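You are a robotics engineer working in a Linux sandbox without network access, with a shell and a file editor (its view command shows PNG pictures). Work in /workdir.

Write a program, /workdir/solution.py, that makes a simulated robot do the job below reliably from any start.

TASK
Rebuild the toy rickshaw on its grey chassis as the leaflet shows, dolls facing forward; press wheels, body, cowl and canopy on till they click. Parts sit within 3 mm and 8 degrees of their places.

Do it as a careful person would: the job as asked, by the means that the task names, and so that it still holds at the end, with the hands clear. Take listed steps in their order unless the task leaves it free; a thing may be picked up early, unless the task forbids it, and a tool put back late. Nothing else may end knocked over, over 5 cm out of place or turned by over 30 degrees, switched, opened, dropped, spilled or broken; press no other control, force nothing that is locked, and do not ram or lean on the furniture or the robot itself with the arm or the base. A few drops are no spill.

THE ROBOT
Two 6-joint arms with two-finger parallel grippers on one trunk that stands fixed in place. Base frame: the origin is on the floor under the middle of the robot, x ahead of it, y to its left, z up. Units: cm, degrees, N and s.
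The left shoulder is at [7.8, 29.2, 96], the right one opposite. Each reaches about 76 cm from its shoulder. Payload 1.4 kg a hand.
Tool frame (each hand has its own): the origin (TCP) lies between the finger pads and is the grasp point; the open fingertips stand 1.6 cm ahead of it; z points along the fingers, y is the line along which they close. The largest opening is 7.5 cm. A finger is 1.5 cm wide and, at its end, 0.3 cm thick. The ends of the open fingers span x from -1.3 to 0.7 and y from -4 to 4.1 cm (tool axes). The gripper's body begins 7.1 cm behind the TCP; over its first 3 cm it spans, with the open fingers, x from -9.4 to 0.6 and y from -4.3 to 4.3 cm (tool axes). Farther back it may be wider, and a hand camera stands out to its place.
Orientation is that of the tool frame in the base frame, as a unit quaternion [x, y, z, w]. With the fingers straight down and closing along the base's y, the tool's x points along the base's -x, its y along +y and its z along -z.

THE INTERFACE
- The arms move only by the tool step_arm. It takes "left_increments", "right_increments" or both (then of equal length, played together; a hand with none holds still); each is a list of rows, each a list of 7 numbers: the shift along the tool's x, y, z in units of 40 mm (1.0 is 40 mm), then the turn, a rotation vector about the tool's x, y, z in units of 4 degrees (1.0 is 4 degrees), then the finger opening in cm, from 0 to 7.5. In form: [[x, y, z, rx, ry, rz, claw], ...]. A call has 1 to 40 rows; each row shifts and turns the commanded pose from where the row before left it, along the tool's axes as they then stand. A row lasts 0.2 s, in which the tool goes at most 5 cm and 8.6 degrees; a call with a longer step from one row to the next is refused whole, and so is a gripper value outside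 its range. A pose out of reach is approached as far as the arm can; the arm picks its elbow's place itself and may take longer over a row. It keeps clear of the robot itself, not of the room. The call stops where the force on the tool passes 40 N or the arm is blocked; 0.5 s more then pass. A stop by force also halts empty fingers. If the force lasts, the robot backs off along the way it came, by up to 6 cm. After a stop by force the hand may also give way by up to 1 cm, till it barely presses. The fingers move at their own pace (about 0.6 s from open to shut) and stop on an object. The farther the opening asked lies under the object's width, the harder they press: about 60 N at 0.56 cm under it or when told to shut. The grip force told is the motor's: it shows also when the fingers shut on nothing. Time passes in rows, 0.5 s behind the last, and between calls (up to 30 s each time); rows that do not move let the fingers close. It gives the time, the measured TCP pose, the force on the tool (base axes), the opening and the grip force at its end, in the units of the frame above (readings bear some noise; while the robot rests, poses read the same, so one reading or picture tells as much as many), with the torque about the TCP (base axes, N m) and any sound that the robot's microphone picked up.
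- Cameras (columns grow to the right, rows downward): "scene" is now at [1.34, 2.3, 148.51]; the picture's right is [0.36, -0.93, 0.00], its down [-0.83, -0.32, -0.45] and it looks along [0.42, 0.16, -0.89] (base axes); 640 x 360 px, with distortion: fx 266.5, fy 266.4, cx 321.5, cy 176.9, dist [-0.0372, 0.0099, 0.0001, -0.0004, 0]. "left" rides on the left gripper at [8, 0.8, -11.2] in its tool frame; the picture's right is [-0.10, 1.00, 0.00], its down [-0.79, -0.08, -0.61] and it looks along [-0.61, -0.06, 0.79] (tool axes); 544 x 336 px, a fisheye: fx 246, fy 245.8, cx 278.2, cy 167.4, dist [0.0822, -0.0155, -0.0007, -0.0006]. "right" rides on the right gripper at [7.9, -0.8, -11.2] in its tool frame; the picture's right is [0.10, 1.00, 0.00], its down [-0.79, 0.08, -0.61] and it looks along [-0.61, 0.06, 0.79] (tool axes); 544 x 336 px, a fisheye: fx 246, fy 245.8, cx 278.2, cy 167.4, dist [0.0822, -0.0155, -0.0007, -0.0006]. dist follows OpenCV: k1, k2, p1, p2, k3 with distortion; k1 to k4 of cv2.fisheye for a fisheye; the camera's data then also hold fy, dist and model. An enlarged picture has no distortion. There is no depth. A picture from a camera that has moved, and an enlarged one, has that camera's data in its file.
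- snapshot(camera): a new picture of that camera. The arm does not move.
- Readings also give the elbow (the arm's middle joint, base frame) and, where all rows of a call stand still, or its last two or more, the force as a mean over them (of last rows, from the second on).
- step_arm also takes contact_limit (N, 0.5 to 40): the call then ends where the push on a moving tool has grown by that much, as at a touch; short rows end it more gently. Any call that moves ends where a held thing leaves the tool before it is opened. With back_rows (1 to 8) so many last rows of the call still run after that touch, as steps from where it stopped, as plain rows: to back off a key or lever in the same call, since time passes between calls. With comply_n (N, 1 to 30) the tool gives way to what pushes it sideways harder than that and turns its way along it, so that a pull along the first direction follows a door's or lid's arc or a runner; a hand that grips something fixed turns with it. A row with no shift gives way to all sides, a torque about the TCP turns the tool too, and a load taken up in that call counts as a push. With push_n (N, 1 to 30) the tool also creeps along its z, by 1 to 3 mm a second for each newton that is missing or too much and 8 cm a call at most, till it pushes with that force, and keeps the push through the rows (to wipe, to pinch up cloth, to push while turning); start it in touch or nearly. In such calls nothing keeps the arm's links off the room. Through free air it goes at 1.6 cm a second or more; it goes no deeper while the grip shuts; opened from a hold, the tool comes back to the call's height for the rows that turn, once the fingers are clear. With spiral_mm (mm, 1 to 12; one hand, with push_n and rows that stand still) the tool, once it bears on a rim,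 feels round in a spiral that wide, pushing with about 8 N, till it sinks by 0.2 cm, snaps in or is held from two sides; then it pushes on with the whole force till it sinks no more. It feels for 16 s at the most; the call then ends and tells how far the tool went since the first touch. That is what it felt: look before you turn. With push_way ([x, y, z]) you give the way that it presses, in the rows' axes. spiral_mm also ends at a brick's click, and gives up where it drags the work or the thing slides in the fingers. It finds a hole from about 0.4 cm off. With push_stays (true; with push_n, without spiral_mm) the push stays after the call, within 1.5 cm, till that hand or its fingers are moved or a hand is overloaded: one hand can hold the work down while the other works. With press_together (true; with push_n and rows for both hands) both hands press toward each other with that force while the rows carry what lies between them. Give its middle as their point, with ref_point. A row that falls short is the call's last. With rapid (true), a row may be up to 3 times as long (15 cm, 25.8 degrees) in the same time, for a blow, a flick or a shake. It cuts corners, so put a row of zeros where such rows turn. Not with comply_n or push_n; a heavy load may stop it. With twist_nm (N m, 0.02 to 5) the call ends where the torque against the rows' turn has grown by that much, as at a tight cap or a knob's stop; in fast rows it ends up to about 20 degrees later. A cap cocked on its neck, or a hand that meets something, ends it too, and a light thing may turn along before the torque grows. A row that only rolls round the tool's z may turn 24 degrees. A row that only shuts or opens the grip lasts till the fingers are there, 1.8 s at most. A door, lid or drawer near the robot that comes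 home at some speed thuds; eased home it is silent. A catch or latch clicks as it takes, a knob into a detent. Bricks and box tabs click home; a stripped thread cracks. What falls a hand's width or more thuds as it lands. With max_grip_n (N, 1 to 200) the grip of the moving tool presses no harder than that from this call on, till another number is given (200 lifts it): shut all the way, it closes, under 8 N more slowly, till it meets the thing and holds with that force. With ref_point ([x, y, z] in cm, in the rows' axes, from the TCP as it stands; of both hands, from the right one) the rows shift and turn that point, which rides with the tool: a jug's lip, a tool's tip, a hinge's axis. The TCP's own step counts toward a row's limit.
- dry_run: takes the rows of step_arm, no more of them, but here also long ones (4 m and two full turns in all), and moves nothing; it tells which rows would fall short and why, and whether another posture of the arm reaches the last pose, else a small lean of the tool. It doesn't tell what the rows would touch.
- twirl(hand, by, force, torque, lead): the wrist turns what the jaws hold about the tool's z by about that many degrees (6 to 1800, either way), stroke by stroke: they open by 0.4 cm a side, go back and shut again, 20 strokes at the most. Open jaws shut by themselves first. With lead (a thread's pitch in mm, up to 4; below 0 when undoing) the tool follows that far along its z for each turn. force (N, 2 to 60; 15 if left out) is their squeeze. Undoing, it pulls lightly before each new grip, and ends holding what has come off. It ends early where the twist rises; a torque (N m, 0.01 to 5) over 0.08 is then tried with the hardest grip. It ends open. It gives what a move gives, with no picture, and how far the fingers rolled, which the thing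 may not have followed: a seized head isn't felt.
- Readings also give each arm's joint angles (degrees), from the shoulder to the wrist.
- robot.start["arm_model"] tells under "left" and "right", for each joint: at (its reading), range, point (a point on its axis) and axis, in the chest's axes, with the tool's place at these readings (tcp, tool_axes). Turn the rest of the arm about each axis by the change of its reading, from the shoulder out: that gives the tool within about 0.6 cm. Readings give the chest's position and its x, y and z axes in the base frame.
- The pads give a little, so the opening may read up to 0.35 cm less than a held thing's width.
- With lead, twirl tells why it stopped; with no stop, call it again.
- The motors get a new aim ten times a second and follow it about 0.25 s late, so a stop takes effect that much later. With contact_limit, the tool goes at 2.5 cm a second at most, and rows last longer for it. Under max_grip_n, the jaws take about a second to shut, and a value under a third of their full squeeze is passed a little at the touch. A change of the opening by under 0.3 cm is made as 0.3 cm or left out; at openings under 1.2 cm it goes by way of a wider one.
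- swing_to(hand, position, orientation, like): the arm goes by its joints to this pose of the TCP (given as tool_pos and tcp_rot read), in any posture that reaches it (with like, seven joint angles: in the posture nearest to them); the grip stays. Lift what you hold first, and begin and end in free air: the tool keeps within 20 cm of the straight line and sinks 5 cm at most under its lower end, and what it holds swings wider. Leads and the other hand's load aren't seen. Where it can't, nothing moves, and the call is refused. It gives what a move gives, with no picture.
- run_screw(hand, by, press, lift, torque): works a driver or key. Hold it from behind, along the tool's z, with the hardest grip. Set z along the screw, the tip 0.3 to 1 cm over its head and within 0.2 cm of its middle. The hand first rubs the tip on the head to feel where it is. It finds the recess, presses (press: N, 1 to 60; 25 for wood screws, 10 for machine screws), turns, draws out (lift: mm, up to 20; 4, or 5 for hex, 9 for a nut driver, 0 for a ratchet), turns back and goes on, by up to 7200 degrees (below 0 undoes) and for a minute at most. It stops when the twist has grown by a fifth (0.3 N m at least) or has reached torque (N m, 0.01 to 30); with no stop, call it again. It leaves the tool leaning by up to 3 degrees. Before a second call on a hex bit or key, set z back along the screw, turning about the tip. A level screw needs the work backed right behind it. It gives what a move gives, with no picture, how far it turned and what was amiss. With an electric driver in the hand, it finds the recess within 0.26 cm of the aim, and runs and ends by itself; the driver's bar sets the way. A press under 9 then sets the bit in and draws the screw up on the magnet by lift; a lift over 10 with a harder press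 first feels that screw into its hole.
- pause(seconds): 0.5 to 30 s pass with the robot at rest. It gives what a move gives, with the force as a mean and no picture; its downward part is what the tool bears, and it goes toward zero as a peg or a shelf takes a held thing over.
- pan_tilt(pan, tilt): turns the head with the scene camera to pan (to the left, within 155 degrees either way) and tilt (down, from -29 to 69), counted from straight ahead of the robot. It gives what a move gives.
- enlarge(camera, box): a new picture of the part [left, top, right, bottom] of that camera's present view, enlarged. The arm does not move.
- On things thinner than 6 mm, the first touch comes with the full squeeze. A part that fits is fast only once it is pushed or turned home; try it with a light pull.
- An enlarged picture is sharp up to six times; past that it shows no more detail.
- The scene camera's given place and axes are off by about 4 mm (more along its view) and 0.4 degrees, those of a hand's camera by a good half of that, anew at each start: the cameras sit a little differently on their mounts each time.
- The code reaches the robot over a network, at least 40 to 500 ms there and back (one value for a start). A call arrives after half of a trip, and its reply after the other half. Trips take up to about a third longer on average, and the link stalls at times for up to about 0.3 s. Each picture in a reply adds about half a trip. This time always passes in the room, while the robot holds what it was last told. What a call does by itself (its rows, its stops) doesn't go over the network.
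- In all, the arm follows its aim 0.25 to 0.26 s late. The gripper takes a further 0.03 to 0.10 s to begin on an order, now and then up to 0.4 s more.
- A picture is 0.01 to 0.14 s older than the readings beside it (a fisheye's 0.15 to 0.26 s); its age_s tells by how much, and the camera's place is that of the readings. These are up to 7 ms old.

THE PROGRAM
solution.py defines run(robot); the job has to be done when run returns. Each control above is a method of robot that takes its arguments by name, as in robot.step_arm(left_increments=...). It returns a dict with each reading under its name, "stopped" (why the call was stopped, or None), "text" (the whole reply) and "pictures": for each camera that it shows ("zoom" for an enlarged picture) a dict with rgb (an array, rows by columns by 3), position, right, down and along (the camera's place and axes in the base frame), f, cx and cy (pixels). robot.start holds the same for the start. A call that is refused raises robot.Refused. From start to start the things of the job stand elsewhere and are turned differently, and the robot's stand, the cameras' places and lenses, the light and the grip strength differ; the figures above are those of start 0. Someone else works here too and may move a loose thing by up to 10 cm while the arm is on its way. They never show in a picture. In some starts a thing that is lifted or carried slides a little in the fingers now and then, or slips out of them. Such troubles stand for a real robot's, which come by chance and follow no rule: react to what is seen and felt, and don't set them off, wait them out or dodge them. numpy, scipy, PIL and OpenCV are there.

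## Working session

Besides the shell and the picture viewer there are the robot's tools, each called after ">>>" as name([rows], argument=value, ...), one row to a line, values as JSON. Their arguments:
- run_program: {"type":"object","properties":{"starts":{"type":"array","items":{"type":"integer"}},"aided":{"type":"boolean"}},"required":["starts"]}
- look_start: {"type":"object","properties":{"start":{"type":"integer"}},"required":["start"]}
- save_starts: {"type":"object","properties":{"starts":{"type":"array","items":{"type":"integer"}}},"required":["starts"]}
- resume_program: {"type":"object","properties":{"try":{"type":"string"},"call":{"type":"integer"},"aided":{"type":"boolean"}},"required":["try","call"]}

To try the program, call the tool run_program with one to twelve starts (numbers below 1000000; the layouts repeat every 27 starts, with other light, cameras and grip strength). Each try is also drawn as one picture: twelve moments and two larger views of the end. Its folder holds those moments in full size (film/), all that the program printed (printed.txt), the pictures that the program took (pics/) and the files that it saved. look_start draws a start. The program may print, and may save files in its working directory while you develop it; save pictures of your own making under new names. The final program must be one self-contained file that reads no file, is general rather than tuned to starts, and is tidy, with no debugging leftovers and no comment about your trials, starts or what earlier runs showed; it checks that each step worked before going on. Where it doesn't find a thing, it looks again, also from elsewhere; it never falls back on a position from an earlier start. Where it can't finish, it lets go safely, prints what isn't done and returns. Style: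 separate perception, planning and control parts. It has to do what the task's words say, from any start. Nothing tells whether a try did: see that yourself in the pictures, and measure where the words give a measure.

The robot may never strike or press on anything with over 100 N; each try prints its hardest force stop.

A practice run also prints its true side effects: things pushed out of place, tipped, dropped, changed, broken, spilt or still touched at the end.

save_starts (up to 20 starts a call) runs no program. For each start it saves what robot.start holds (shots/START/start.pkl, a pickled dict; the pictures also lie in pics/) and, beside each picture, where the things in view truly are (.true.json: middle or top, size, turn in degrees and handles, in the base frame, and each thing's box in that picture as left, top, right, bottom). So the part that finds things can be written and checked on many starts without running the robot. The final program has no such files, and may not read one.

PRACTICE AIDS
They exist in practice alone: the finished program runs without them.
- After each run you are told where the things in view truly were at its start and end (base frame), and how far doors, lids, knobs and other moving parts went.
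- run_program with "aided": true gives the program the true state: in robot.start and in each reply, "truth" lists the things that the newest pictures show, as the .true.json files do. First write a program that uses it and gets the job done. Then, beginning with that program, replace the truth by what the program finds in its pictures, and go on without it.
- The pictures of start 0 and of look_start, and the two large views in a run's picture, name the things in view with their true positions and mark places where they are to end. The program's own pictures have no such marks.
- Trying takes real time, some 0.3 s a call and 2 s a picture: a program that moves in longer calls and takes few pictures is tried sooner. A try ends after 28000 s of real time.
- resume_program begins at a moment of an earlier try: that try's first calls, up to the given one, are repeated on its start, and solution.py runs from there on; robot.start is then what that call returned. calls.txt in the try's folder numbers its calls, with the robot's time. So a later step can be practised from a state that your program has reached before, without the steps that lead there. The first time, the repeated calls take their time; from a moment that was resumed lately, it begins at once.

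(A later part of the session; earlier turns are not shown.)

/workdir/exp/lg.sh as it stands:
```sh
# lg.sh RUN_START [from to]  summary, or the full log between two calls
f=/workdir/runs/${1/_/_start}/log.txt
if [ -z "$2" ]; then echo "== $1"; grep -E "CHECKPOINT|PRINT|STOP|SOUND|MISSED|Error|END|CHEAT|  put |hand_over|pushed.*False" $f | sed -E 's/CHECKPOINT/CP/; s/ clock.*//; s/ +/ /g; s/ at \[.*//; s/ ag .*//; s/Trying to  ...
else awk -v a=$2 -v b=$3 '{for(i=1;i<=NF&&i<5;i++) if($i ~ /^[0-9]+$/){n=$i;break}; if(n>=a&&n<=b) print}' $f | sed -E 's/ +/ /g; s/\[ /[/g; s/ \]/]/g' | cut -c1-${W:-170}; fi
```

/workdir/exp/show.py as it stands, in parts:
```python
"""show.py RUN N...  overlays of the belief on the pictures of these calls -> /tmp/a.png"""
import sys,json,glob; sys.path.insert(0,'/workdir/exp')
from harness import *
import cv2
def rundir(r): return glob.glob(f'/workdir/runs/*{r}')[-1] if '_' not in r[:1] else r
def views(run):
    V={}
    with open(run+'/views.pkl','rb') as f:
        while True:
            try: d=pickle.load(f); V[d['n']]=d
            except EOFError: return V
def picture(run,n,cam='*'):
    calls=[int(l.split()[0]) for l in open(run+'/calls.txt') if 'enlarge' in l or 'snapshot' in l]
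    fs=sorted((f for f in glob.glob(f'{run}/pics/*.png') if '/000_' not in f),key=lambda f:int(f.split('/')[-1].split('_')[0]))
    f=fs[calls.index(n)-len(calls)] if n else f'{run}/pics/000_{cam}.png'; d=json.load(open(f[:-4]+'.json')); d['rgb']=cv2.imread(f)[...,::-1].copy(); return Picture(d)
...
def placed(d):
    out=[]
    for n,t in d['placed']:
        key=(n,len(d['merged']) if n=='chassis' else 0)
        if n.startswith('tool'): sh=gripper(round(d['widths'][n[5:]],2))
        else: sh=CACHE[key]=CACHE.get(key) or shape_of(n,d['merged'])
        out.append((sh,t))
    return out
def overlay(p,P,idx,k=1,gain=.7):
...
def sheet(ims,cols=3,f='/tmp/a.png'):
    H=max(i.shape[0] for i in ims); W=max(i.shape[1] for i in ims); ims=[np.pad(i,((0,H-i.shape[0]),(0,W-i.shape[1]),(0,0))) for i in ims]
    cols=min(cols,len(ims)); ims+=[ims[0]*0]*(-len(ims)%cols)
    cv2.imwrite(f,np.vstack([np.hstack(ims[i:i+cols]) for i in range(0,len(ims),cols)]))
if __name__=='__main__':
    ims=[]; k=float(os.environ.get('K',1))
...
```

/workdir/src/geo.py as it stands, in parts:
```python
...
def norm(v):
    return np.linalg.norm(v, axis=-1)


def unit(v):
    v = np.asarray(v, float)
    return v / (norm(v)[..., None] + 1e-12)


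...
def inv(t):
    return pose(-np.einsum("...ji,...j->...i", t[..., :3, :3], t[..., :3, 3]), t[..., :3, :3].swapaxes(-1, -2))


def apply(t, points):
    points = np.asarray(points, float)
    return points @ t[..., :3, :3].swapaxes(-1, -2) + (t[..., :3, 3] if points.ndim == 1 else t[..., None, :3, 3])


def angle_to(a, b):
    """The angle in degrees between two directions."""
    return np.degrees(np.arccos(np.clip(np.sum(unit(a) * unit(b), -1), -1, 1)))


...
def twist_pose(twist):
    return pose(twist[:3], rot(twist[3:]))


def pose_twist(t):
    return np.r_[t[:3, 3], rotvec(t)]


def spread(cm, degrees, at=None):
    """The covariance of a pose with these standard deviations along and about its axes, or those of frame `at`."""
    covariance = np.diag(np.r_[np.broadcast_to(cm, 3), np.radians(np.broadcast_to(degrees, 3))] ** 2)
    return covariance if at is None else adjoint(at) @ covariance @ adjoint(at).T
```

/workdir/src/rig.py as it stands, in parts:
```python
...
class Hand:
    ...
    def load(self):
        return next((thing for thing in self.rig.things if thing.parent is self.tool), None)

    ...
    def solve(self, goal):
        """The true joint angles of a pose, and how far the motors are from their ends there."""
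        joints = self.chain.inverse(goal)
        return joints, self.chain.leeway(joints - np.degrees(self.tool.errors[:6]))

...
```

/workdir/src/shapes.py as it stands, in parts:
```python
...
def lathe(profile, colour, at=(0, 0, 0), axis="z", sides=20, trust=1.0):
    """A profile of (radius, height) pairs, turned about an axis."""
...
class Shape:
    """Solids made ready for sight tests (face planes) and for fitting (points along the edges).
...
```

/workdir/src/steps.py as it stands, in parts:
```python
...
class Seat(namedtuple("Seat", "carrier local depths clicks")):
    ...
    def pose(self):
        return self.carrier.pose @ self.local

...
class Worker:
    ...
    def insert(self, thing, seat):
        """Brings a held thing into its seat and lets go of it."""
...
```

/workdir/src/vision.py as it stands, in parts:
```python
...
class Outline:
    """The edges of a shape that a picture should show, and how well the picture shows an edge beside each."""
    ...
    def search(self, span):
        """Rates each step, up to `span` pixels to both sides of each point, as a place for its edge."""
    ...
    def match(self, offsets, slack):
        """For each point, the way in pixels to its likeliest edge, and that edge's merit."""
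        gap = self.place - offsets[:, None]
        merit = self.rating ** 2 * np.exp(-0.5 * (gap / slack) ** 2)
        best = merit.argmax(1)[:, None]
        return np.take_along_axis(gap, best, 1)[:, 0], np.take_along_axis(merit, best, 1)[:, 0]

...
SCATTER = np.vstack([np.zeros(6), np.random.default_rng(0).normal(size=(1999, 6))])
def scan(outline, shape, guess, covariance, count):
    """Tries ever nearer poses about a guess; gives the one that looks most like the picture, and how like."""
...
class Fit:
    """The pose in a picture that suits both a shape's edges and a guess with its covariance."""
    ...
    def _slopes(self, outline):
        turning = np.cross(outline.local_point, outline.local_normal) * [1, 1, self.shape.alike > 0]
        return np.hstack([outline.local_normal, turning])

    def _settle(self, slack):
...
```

```bash
cd /workdir && cat > exp/bench.py <<'E'
"""cases (picture, thing, guess, cov, others) from recorded runs, with a reference from a heavy search"""
import sys; sys.path.insert(0,'/workdir/exp')
from show import *
import cv2; cv2.setNumThreads(1)
def cases(run,step=1):
    run='/workdir/runs/'+run.replace('_','_start'); V=views(run)
    for n in sorted(V)[::step]:
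        d=V[n]
        if not d.get('guess'): continue
        p=None; P=placed(d)
        for i in d['things']:
            name=d['placed'][i][0]
            if name not in d['guess'] or name.startswith('tool') or (name=='wheel' and i!=d['things'][0] and d['placed'][d['things'][0]][0]=='wheel'): continue
            p=p or picture(run,n); g,cov=d['guess'][name]
            if name=='wheel' and norm((g-P[i][1])[:3,3])>1.5: continue
            yield (run[-11:],n,name),p,P[i][0],g,cov+FIT_NOISE,[x for j,x in enumerate(P) if j!=i],P[i][1]
def heavy(p,sh,g,cov,others,final):
    m=pose(sh.middle); wide=cov+spread(.25,4,m); best=Fit(p,sh,g,cov,others)
    if best.extent<3: return None
    rnd=np.random.default_rng(0); pen=lambda f:f.agreement-.004*f.surprise**2
    best=Fit(p,sh,g,wide,others,start=best.pose); L=np.linalg.cholesky(wide)
    for k in range(14):
        if best.agreement>.93: break
        s=final if k==0 else g if k==1 else (best.pose if k%2 else g)@twist_pose(L@rnd.normal(size=6)*.6)
        f=Fit(p,sh,g,wide,others,start=s)
        if pen(f)>pen(best) and f.extent>.7*best.extent: best=f
    return best
if __name__=='__main__':
    for run in sys.argv[1:]:
        out={}
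        for key,p,sh,g,cov,others,final in cases(run):
            f=heavy(p,sh,g,cov,others,final)
            if f: out[key]=(f.pose,f.agreement,f.extent)
            if run=='017_11' and key[1]>420 or run=='017_0' and key[1]>700: break
        pickle.dump(out,open(f'/workdir/exp/ref_{run}.pkl','wb')); print(run,len(out))
E
(timeout 560 python exp/bench.py 017_13 017_11 & timeout 560 python exp/bench.py 017_7 017_0; wait) 2>&1 | tail
```

```text
017_13 336
017_11 109
017_7 240
017_0 310
```

```bash
cd /workdir && cat > exp/t_bench.py <<'E'
import sys; sys.path.insert(0,'/workdir/exp')
from bench import *
from collections import defaultdict
def allcases(runs=('017_13','017_11','017_7','017_0')):
    for run in runs:
        R=pickle.load(open(f'/workdir/exp/ref_{run}.pkl','rb')); last=max(k[1] for k in R)
        for c in cases(run):
            if c[0][1]>last: break
            if c[0] in R: yield (*c,*R[c[0]])
if __name__=='__main__':
    A=defaultdict(list); low=[]
    for key,p,sh,g,cov,others,final,ref,ag,ext in allcases():
        m=pose(sh.middle); d=tw(inv(g@m)@ref@m); sur=np.sqrt(pose_twist(inv(g)@ref)@np.linalg.solve(cov,pose_twist(inv(g)@ref)))
        A[key[2]].append((ag,ext,Fit(p,sh,g,cov,others).agreement,sur))
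        if .4<ag<.8 and ext>8: low.append(f'{key[0][-2:].strip("t")}:{key[1]}{key[2][:2]}:{ag:.2f}')
    for n,a in A.items():
        a=np.array(a); print(n,len(a),'ref ag pct',np.percentile(a[:,0],[5,15,25,50,75]),'first fit worse by .08:',np.mean(a[:,2]<a[:,0]-.08).round(2))
    print(*low)
E
timeout 560 python exp/t_bench.py
```

```text
chassis 475 ref ag pct [0.61 0.7  0.74 0.82 0.88] first fit worse by .08: 0.18
wheel 258 ref ag pct [0.27 0.81 0.84 0.91 0.96] first fit worse by .08: 0.31
body 91 ref ag pct [0.37 0.78 0.82 0.91 0.94] first fit worse by .08: 0.08
bench 48 ref ag pct [0.84 0.92 0.94 0.97 0.99] first fit worse by .08: 0.15
cowl 14 ref ag pct [0.72 0.82 0.91 0.92 0.92] first fit worse by .08: 0.07
seat 43 ref ag pct [0.58 0.92 0.93 0.96 0.99] first fit worse by .08: 0.16
passenger 13 ref ag pct [0.01 0.09 0.12 0.15 0.93] first fit worse by .08: 0.0
handlebar 33 ref ag pct [0.38 0.42 0.84 0.92 0.94] first fit worse by .08: 0.21
driver 20 ref ag pct [0.83 0.84 0.87 0.92 0.95] first fit worse by .08: 0.05
13:72ch:0.80 13:75ch:0.80 13:140ch:0.75 13:177ch:0.67 13:180ch:0.74 13:183ch:0.71 13:189ch:0.71 13:204ch:0.70 13:207ch:0.78 13:210ch:0.80 13:218ch:0.76 13:221ch:0.74 13:224ch:0.73 13:233ch:0.72 13:236ch:0.71 13:239ch:0.69 13:247ch:0.71 13:250ch:0.70 13:253ch:0.72 13:263ch:0.78 13:266ch:0.75 13:269ch:0.74 13:280ch:0.71 13:283ch:0.74 13:286ch:0.66 13:316ch:0.67 13:324ch:0.75 13:343ch:0.74 13:345ch:0.74 13:346bo:0.62 13:348ch:0.77 13:379co:0.77 13:382ch:0.79 13:476ch:0.79 13:534ha:0.78 11:7ch:0.79 11:59ch:0.77 11:88ch:0.80 11:94ch:0.73 11:96ch:0.72 11:98ch:0.72 11:104ch:0.74 11:116ch:0.77 11:161ch:0.71 11:164ch:0.71 11:167ch:0.72 11:173ch:0.73 11:202ch:0.65 11:203ch:0.68 11:206ch:0.66 11:212ch:0.73 11:252ch:0.69 11:255ch:0.76 11:261ch:0.79 11:309ch:0.71 11:312ch:0.70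 11:360ch:0.72 11:363ch:0.70 11:411ch:0.72 11:413wh:0.43 11:414ch:0.68 11:463ch:0.79 7:4ch:0.76 7:6ch:0.75 7:33ch:0.77 7:35ch:0.78 7:37ch:0.70 7:57ch:0.40 7:61ch:0.76 7:101ch:0.67 7:130ch:0.74 7:136ch:0.71 7:138ch:0.74 7:140ch:0.69 7:146ch:0.76 7:158ch:0.69 7:164ch:0.79 7:201wh:0.65 7:234ch:0.70 7:237ch:0.68 7:240ch:0.65 7:243ch:0.67 7:274ch:0.70 7:281ch:0.75 7:295ch:0.78 7:297ch:0.78 7:298ch:0.77 7:301ch:0.77 7:305ch:0.75 7:313ch:0.63 7:314bo:0.79 7:316ch:0.72 7:317ch:0.76 7:317bo:0.79 7:324ch:0.71 7:325ch:0.75 7:325bo:0.78 7:328ch:0.77 7:328bo:0.78 7:332ch:0.74 7:341ch:0.75 7:341bo:0.79 7:343ch:0.77 7:344ch:0.74 7:344bo:0.78 7:349ch:0.77 7:350ch:0.77 7:350bo:0.79 7:360ch:0.72 7:361ch:0.73 7:361bo:0.78 7:363ch:0.75 7:364ch:0.73 7:364bo:0.80 7:366ch:0.72 7:367ch:0.72 7:367bo:0.77 7:387ch:0.75 7:388ch:0.76 7:401ch:0.75 7:406ch:0.73 7:407ch:0.74 7:413ch:0.78 7:452co:0.63 7:500ch:0.75 7:550ch:0.79 7:557ch:0.78 7:584ha:0.75 7:599ha:0.43 0:25ch:0.78 0:73ch:0.72 0:75ch:0.79 0:124ch:0.77 0:126ch:0.74 0:197ch:0.77 0:228ch:0.78 0:231ch:0.79 0:243ch:0.74 0:246ch:0.75 0:249ch:0.73 0:258ch:0.73 0:261ch:0.76 0:292ch:0.79 0:353ch:0.76 0:356ch:0.71 0:365ch:0.74 0:368ch:0.72 0:371ch:0.79 0:395ch:0.79 0:401ch:0.74 0:407ch:0.70 0:436ch:0.74 0:447ch:0.73 0:463ch:0.71 0:464ch:0.71 0:466ch:0.64 0:467ch:0.68 0:470ch:0.70 0:480ch:0.68 0:481ch:0.64 0:484ch:0.70 0:488ch:0.70 0:495ch:0.68 0:498ch:0.69 0:501ch:0.67 0:509ch:0.68 0:512ch:0.66 0:516ch:0.69 0:528ch:0.60 0:529ch:0.69 0:531ch:0.66 0:532ch:0.63 0:537ch:0.48 0:538ch:0.69 0:549ch:0.46 0:550ch:0.67 0:552ch:0.53 0:553ch:0.67 0:558ch:0.51 0:559ch:0.67 0:570ch:0.63 0:575ch:0.76 0:593bo:0.54 0:596bo:0.48 0:601ch:0.64
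```

```bash
cd /workdir && cat > exp/s_bench.py <<'E'
import sys; sys.path.insert(0,'/workdir/exp')
from t_bench import *
want=sys.argv[1:]; ims=[]
for run in sorted({w.split(':')[0] for w in want}):
    for key,p,sh,g,cov,others,final,ref,ag,ext in allcases(['017_'+run]):
        tag=f'{run}:{key[1]}{key[2][:2]}'
        if tag in want:
            im=overlay(p,[(sh,ref),*others],[0],float(os.environ.get('K',1.2))); cv2.putText(im,tag+f' {ag:.2f}',(4,16),0,.6,(0,255,255),2); ims.append(im)
sheet(ims,3)
E
python exp/s_bench.py 13:177ch 13:286ch 13:316ch 7:240ch 7:313ch 7:364ch
```

```text
(no output)
```

View /tmp/a.png

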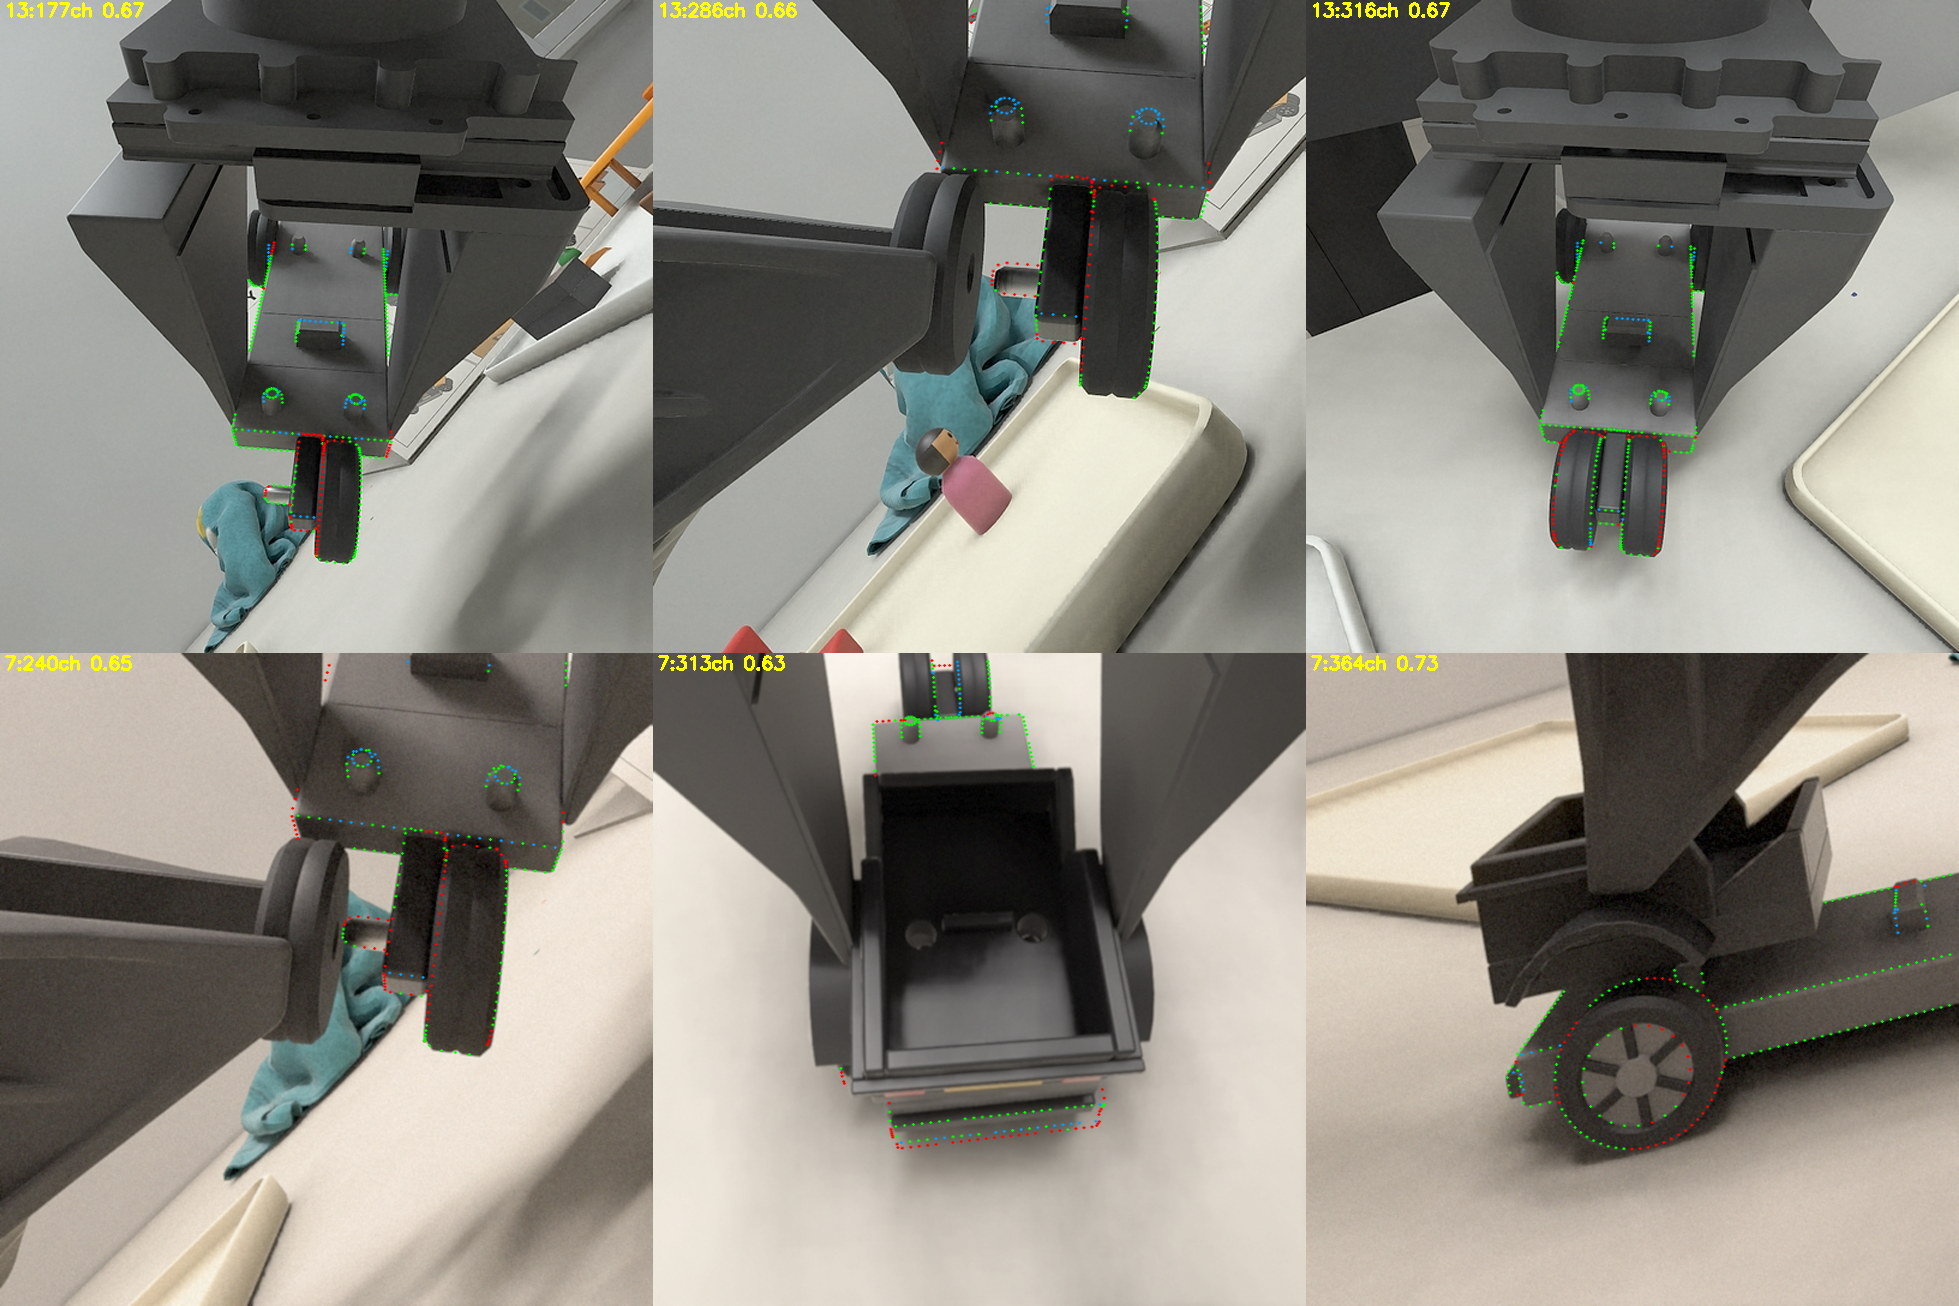

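```bash
cd /workdir && cp -r src /tmp/src_c5 && cat > exp/t_search.py <<'E'
import sys; sys.path.insert(0,'/workdir/exp')
from t_bench import *
import vision as VV
from scipy.ndimage import grey_dilation
def candidates(outline,slopes,cov,doubt,count,keep):
    scale=np.median(outline.scale); outline.search(np.clip(3.2*doubt,.15,1.0)*scale)
    root=np.linalg.cholesky(cov+1e-10*np.eye(6)); S=((slopes*outline.scale[:,None])@root).astype(np.float32)
    rating=np.minimum(outline.rating/.45,1).astype(np.float32); n,w=rating.shape; wt=(outline.weight/outline.weight.sum()).astype(np.float32)
    best=np.zeros((1,6)); rows=(np.arange(n)*w)
    for slack,width,share in((.09,1.3,1),(.06,.35,2),(.04,.12,3)):
        px=max(1.,slack*scale); k=np.arange(-int(2.5*px),int(2.5*px)+1)
        R=np.max([np.roll(np.pad(rating,((0,0),(len(k),len(k)))),i,1)[:,len(k):-len(k)]*np.exp(-.5*(i/px)**2) for i in k],0); R[:,[0,-1]]=0
        tries=np.resize(best,(count//share,6))+width*SCATTER[:count//share]
        off=tries.astype(np.float32)@S.T
        merit=R.ravel()[np.clip((off+outline.span+.5).astype(np.int32),0,w-1)+rows]@wt-.004*np.sum(tries**2,1)
        chosen=[]; order=np.argsort(-merit)[:300]
        while len(order) and len(chosen)<(8 if share<3 else keep):
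            chosen.append(order[0]); order=order[np.sqrt((off[order]-off[order[0]])**2@wt)>.07*scale]
        best=tries[chosen]
    return [twist_pose(root@b) for b in best],merit[chosen]
def multi(p,sh,g,cov,others,useA=3,useB=1,base=True):
    f0=Fit(p,sh,g,cov,others,start=g); fits=[f0] if base else []
    if f0.agreement>.88: return f0
    o=Outline(p,sh,g,others,130)
    if len(o)<6: return f0
    sl=f0._slopes(o); doubt=np.sqrt(np.average(np.sum(sl@cov*sl,1),weights=o.weight))
    starts=[]
    if useB and o.distinct.sum()>8 and doubt>.1: starts.append(scan(o,sh,g,cov,2000 if doubt>.25 else 600)[0])
    if useA:
        c,m=candidates(o,sl,cov,doubt,2000,useA); starts+=[g@x for x,mm in zip(c,m) if mm>m[0]-.08]
    for s in starts:
        f=Fit.__new__(Fit); f.picture,f.shape,f.guess,f.others,f.pose,f.stiffness,f.information,f.agreement=p,sh,g,others,s,f0.stiffness,np.zeros((6,6)),0
        for slack in(.1,.045): f._settle(slack)
        if f.extent>.7*f0.extent: fits.append(f)
    return max(fits or [f0],key=lambda f:f.agreement-.004*f.surprise**2)
if __name__=='__main__':
    rnd=np.random.default_rng(0); A=defaultdict(list); extra=float(sys.argv[2])
    for i,(key,p,sh,g,cov,others,final,ref,ag,ext) in enumerate(allcases(sys.argv[1].split())):
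        if ag<.66 or i%2: continue
        m=pose(sh.middle)
        if extra:
            cov=cov+spread(extra,(extra*5,extra*5,extra*12),m); g=ref@inv(twist_pose(np.linalg.cholesky(cov)@rnd.normal(size=6)))
        row=[]
        for F_ in(lambda:Fit(p,sh,g,cov,others),lambda:multi(p,sh,g,cov,others,0,1),lambda:multi(p,sh,g,cov,others,3,0),lambda:multi(p,sh,g,cov,others,3,1)):
            t0=time.time(); f=F_(); row+=[f.agreement<ag-.08,time.time()-t0]
        A[key[2] if key[2] in('chassis','wheel','body') else 'rest'].append(row)
    for n,a in A.items(): print(sys.argv[1:],n,len(a),'fail',np.mean(a,0)[::2],'time',np.mean(a,0)[1::2])
E
(timeout 570 python exp/t_search.py "017_13 017_7 017_0" 0 & timeout 570 python exp/t_search.py "017_13 017_7 017_0" 0.2; wait) 2>&1 | tail
```

```text
['017_13 017_7 017_0', '0'] chassis 242 fail [0.12 0.1  0.07 0.07] time [0.05 0.05 0.07 0.08]
['017_13 017_7 017_0', '0'] wheel 86 fail [0.27 0.26 0.24 0.24] time [0.02 0.02 0.02 0.02]
['017_13 017_7 017_0', '0'] body 26 fail [0.04 0.04 0.04 0.04] time [0.05 0.05 0.06 0.06]
['017_13 017_7 017_0', '0'] rest 55 fail [0.2  0.2  0.15 0.15] time [0.02 0.02 0.02 0.03]
['017_13 017_7 017_0', '0.2'] chassis 242 fail [0.18 0.1  0.06 0.05] time [0.07 0.08 0.09 0.12]
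['017_13 017_7 017_0', '0.2'] wheel 86 fail [0.08 0.07 0.06 0.06] time [0.04 0.02 0.02 0.03]
['017_13 017_7 017_0', '0.2'] body 26 fail [0.   0.08 0.   0.  ] time [0.07 0.07 0.08 0.09]
['017_13 017_7 017_0', '0.2'] rest 55 fail [0.09 0.07 0.11 0.07] time [0.04 0.02 0.03 0.03]
```

```bash
cd /workdir && cat > exp/t_s2.py <<'E'
import sys; sys.path.insert(0,'/workdir/exp')
from t_search import *
for i,(key,p,sh,g,cov,others,final,ref,ag,ext) in enumerate(allcases(['017_13','017_7'])):
    if ag<.66 or i%2: continue
    f=multi(p,sh,g,cov,others)
    if f.agreement<ag-.08:
        m=pose(sh.middle); d=(ref@m-f.pose@m)[:3,3]; r=unit(apply(ref,sh.middle)); t=pose_twist(inv(g)@ref)
        print(key[0][-2:],key[1],key[2],f'{f.agreement:.2f} {ag:.2f} ext {ext:.0f} depth {d@r:.2f} lat {norm(d-r*(d@r)):.2f} ang {angle_to(ref[:3,2],f.pose[:3,2]):.1f} sur {f.surprise:.1f} ref {np.sqrt(t@np.linalg.solve(cov,t)):.1f}')
E
python exp/t_s2.py
```

```text
13 16 wheel 0.86 1.00 ext 17 depth 0.04 lat 0.01 ang 4.6 sur 0.7 ref 6.1
13 27 wheel 0.75 0.88 ext 4 depth -0.03 lat 0.10 ang 3.1 sur 1.0 ref 3.5
13 62 wheel 0.88 1.00 ext 17 depth 0.03 lat 0.01 ang 3.5 sur 2.2 ref 6.0
13 126 wheel 0.88 1.00 ext 17 depth -0.00 lat 0.01 ang 3.0 sur 2.5 ref 5.8
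13 137 wheel 0.56 0.90 ext 5 depth -0.13 lat 0.09 ang 3.2 sur 0.6 ref 3.4
13 167 wheel 0.90 1.00 ext 17 depth 0.01 lat 0.01 ang 2.9 sur 3.5 ref 6.2
13 283 wheel 0.73 0.83 ext 6 depth -0.06 lat 0.01 ang 1.1 sur 0.8 ref 2.1
13 478 chassis 0.45 0.86 ext 55 depth 0.08 lat 0.52 ang 1.2 sur 3.7 ref 6.9
13 531 seat 0.76 0.93 ext 5 depth -0.01 lat 0.05 ang 2.4 sur 0.3 ref 4.6
13 572 seat 0.70 0.97 ext 12 depth -0.05 lat 0.04 ang 1.7 sur 4.2 ref 5.8
13 573 handlebar 0.72 0.92 ext 9 depth -0.20 lat 0.05 ang 1.7 sur 2.5 ref 6.3
13 674 seat 0.70 0.93 ext 10 depth 0.02 lat 0.22 ang 1.0 sur 0.5 ref 6.1
t7 4 chassis 0.64 0.76 ext 43 depth 0.16 lat 0.20 ang 2.9 sur 2.1 ref 5.1
t7 43 chassis 0.80 0.88 ext 37 depth 0.17 lat 0.02 ang 0.7 sur 1.7 ref 3.3
t7 47 wheel 0.89 0.97 ext 16 depth 0.02 lat 0.01 ang 3.0 sur 1.6 ref 3.9
t7 55 chassis 0.72 0.81 ext 37 depth 0.05 lat 0.01 ang 0.9 sur 2.9 ref 3.6
t7 103 chassis 0.10 0.85 ext 13 depth 0.12 lat 1.19 ang 3.5 sur 0.6 ref 3.8
t7 104 chassis 0.81 0.89 ext 13 depth 0.04 lat 0.12 ang 7.1 sur 0.4 ref 20.8
t7 150 wheel 0.90 0.98 ext 17 depth 0.05 lat 0.01 ang 3.0 sur 2.2 ref 5.4
t7 163 wheel 0.86 0.95 ext 13 depth 0.05 lat 0.01 ang 2.0 sur 0.3 ref 3.2
t7 224 wheel 0.90 0.98 ext 16 depth 0.04 lat 0.01 ang 2.7 sur 2.3 ref 4.8
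t7 300 chassis 0.59 0.84 ext 26 depth 0.29 lat 0.09 ang 2.9 sur 1.4 ref 11.9
t7 304 chassis 0.29 0.94 ext 14 depth -0.57 lat 0.31 ang 7.9 sur 1.5 ref 21.8
t7 327 chassis 0.66 0.86 ext 25 depth 0.30 lat 0.10 ang 3.1 sur 1.2 ref 13.8
t7 331 chassis 0.71 0.85 ext 24 depth 0.11 lat 0.24 ang 5.6 sur 2.8 ref 18.8
t7 340 chassis 0.67 0.92 ext 25 depth 0.32 lat 0.10 ang 3.4 sur 1.2 ref 11.6
t7 543 bench 0.33 0.89 ext 9 depth 0.02 lat 0.38 ang 0.8 sur 1.1 ref 9.6
t7 551 bench 0.33 0.93 ext 9 depth 0.02 lat 0.15 ang 4.7 sur 1.3 ref 10.2
t7 557 bench 0.85 0.95 ext 7 depth -0.10 lat 0.10 ang 3.7 sur 0.7 ref 3.7
t7 558 bench 0.52 0.93 ext 5 depth -0.03 lat 0.03 ang 3.5 sur 1.1 ref 6.5
```

```bash
cd /workdir && cat > exp/t_wheel.py <<'E'
import sys; sys.path.insert(0,'/workdir/exp')
from t_search import *
C=[c for c in allcases(['017_13','017_7']) if c[0][2]=='wheel' and c[-2]>.8]
flat=[c for c in C if c[-1]>13.5][::2]; side=[c for c in C if c[-1]<13.5][::3]
print(len(flat),len(side))
def make(P): return Shape([lathe([(P['r0'],0),(P['R'],P['z0']),(P['R'],P['z1']),(P['r1'],P['H'])],'black',sides=32),lathe([(P['hr'],.5),(P['hr'],max(P['hz'],P['H']+.003))],'hub',sides=24),lathe([(0.4,.9),(0.4,1.1)],'hub',trust=0)],alike=0,round_=True)
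def score(P):
    sh=make(P); out=[]
    for G in(flat,side):
        a=[]
        for key,p,_,g,cov,others,final,ref,ag,ext in G:
            f=Fit(p,sh,g,cov+spread(.1,0),others,start=ref); o=Outline(p,sh,f.pose,others).search(4); gap,m=o.match(np.zeros(len(o)),2.)
            a.append(np.average(np.exp(-.5*(gap/o.scale/.025)**2)*(m>.02),weights=o.weight))
        out.append(np.mean(a))
    return np.array(out)
P=dict(r0=1.6,R=1.7,z0=.18,z1=.87,r1=1.55,H=1.02,hr=1.1,hz=1.03); s=score(P); print(s)
for st in(.05,.025):
  for k in 'hz hr H z1 r1 z0 r0'.split():
    for sg in(1,-1):
        while True:
            Q={**P,k:P[k]+sg*st}; q=score(Q)
            if q.sum()>s.sum()+.001: P,s=Q,q
            else: break
  print({k:round(v,3) for k,v in P.items()},s,flush=True)
E
timeout 570 python exp/t_wheel.py; python exp/s_bench.py 13:16wh 13:27wh 13:137wh 13:283wh 7:163wh 7:47wh
```

```text
18 19
[0.82 0.75]
{'r0': 1.55, 'R': 1.7, 'z0': 0.28, 'z1': 0.87, 'r1': 1.55, 'H': 1.02, 'hr': 1.1, 'hz': 0.98} [0.86 0.76]
{'r0': 1.55, 'R': 1.7, 'z0': 0.255, 'z1': 0.87, 'r1': 1.55, 'H': 1.02, 'hr': 1.1, 'hz': 0.98} [0.85 0.77]
```

View /tmp/a.png

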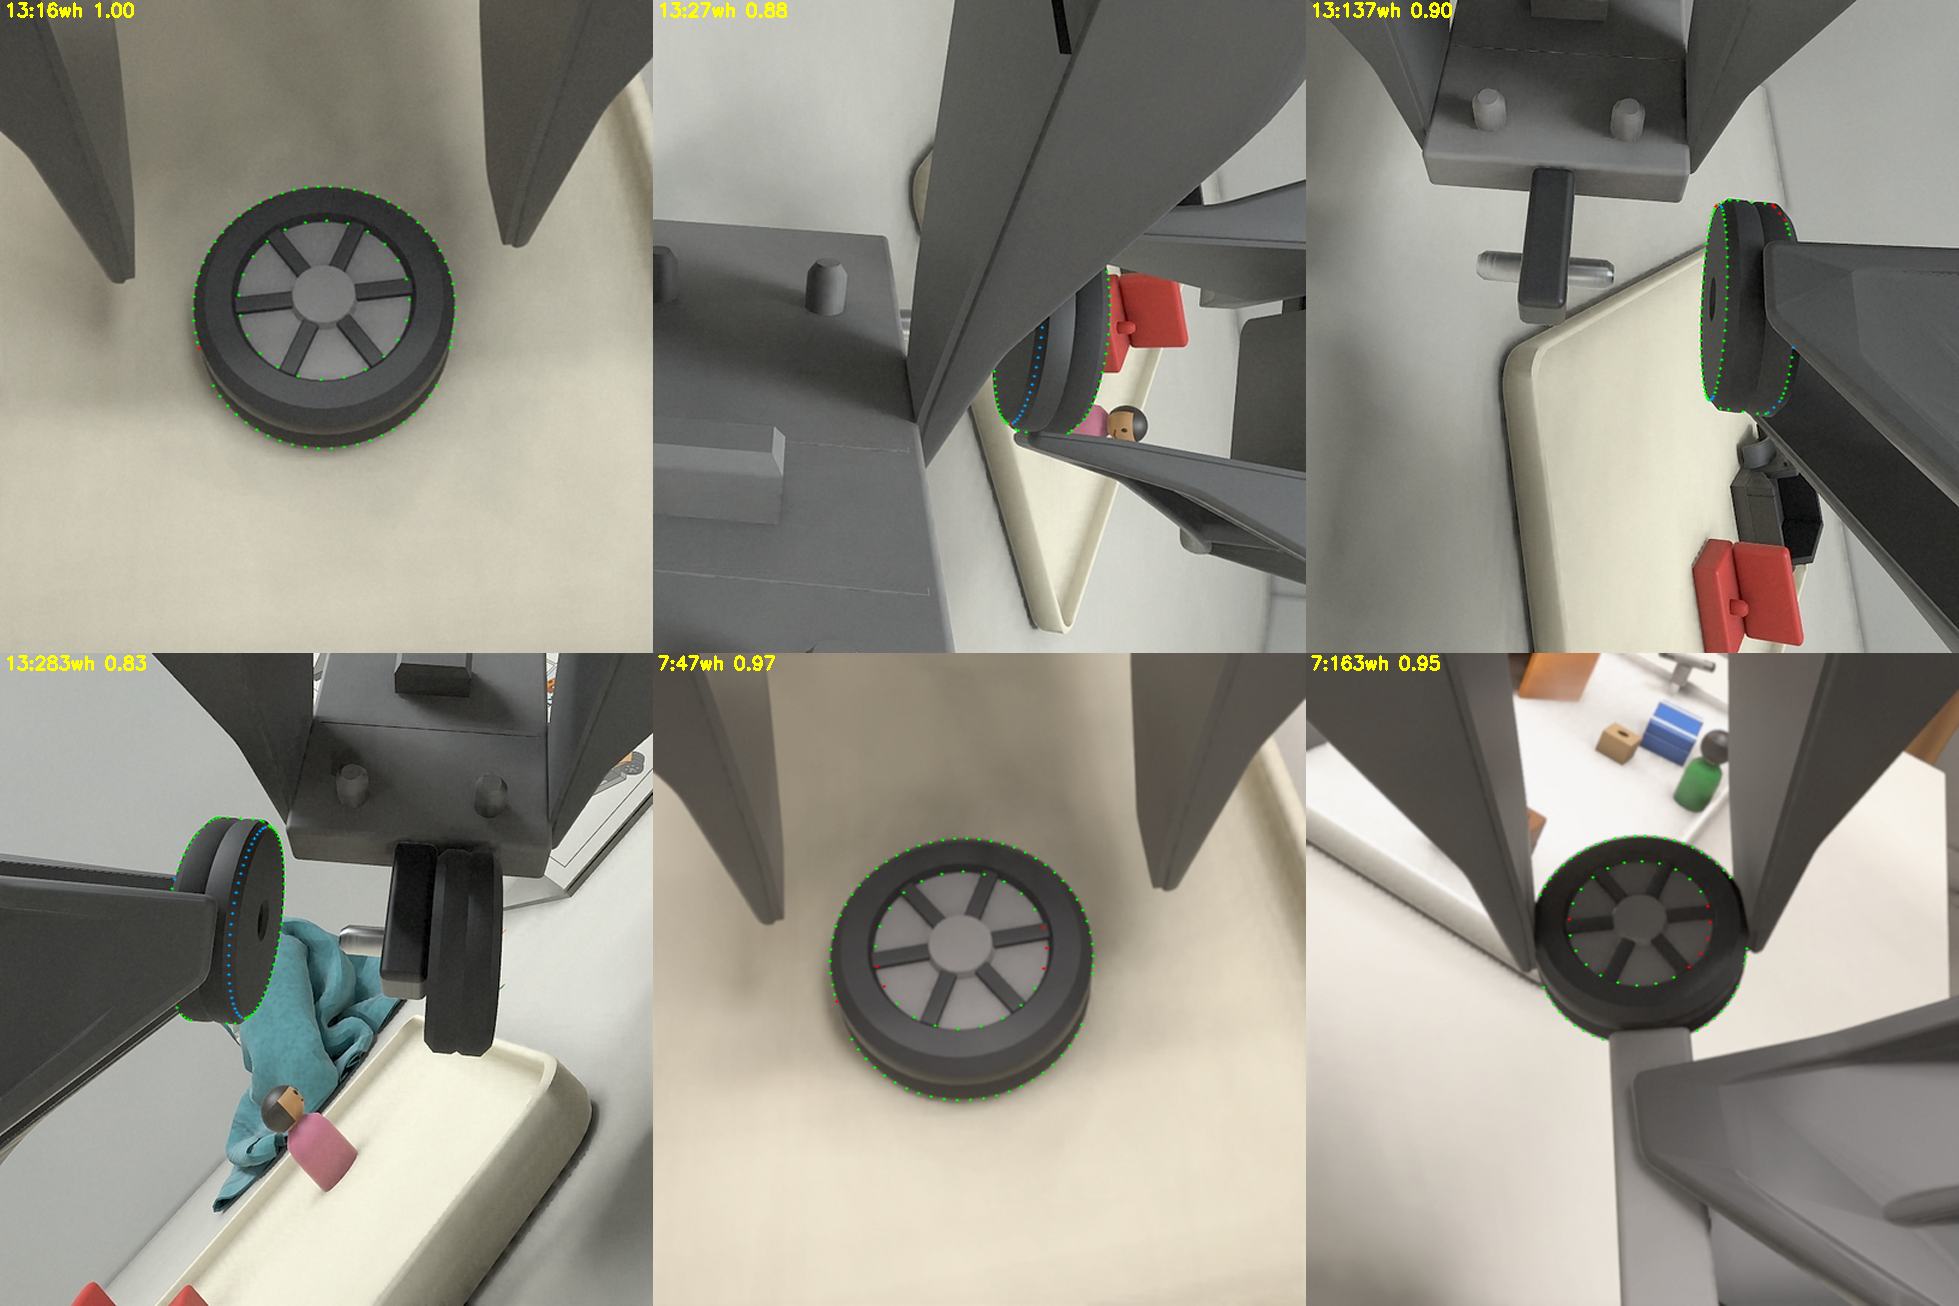

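```bash
cd /workdir && bash exp/lg.sh 017_7 292 312; K=1.1 C=3 python exp/show.py 017_7 298 301 305 300 304r 017_13 692r
```

```text
 view 294 right True [17.31 -8.22 86.94]
 see 295 r chassis ag 0.73 0.75 0.76 0.77 ext 77 sur 4.8 [0.49 -0.01 -0.95 -0.03 1.09 -1.16]
 see 297 l chassis ag 0.71 0.69 0.69 0.65 ext 19 sur 3.7 [-0.02 -0.66 -0.26 -0.91 0.56 0.24]
 see 297 l body ag 0.93 ext 39 sur 0.2 [0.01 0. -0. -0.05 0. 0.01]
 see 298 r chassis ag 0.73 0.77 0.77 0.77 ext 44 sur 0.7 [0. -0.01 0. 0.12 0.03 -0.03]
 see 298 r body ag 0.86 ext 31 sur 3.2 [-0.1 -0.05 0.05 0.4 -0.83 0.2]
 see 300 l chassis ag 0.59 0.57 0.61 0.74 ext 22 sur 1.3 [0.01 -0.11 -0.12 0.9 -0.79 -0.02]
 see 300 l body ag 0.93 ext 42 sur 0.5 [0. 0. -0. 0. 0.05 -0.03]
 see 301 r chassis ag 0.76 0.76 0.77 0.79 ext 32 sur 1.0 [0.09 -0.09 0.12 -0.82 0.56 -0.63]
 see 301 r body ag 0.80 0.80 0.81 0.80 ext 32 sur 2.2 [-0.11 0.02 -0.11 1.07 -0.55 0.5]
 see 304 l chassis ag 0.28 0.32 0.26 0.94 ext 19 sur 1.5 [-0.14 0.04 0.72 0.1 -8.1 0.39]
 see 304 l body ag 0.93 ext 40 sur 0.5 [0. 0. -0. -0. 0.02 -0.02]
 see 305 r chassis MISSED ag 0.43 0.44 0.41 0.40 ext 32 sur 1.4 [-0. -0. 0. -0. -0. 0.]
 see 305 r body ag 0.89 ext 32 sur 2.8 [-0.16 0.03 0.3 0.36 -2.32 0.05]
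 push 306 body off [-0.26 0.2 1.13 0.78 0.72 0.06]
 307 [-0.31 0.19 1.06 0.8 0.88 0.] F [0.09 -0.87 4.41]
 308 [-0.3 0.13 1. 0.7 1.07 0.07] F [0.91 -1.17 5.71]
 309 [-0.37 0.14 0.94 0.79 1.13 0.05] F [1.31 -1.84 6.45]
 310 [-0.51 0.07 0.75 0.36 1.41 0.11] F [0.79 -1.42 8.54]
 311 [-0.68 0.03 0.83 0.18 1.71 0.17] F [0.66 -0.99 -0.31]
 pushed 311 False
```

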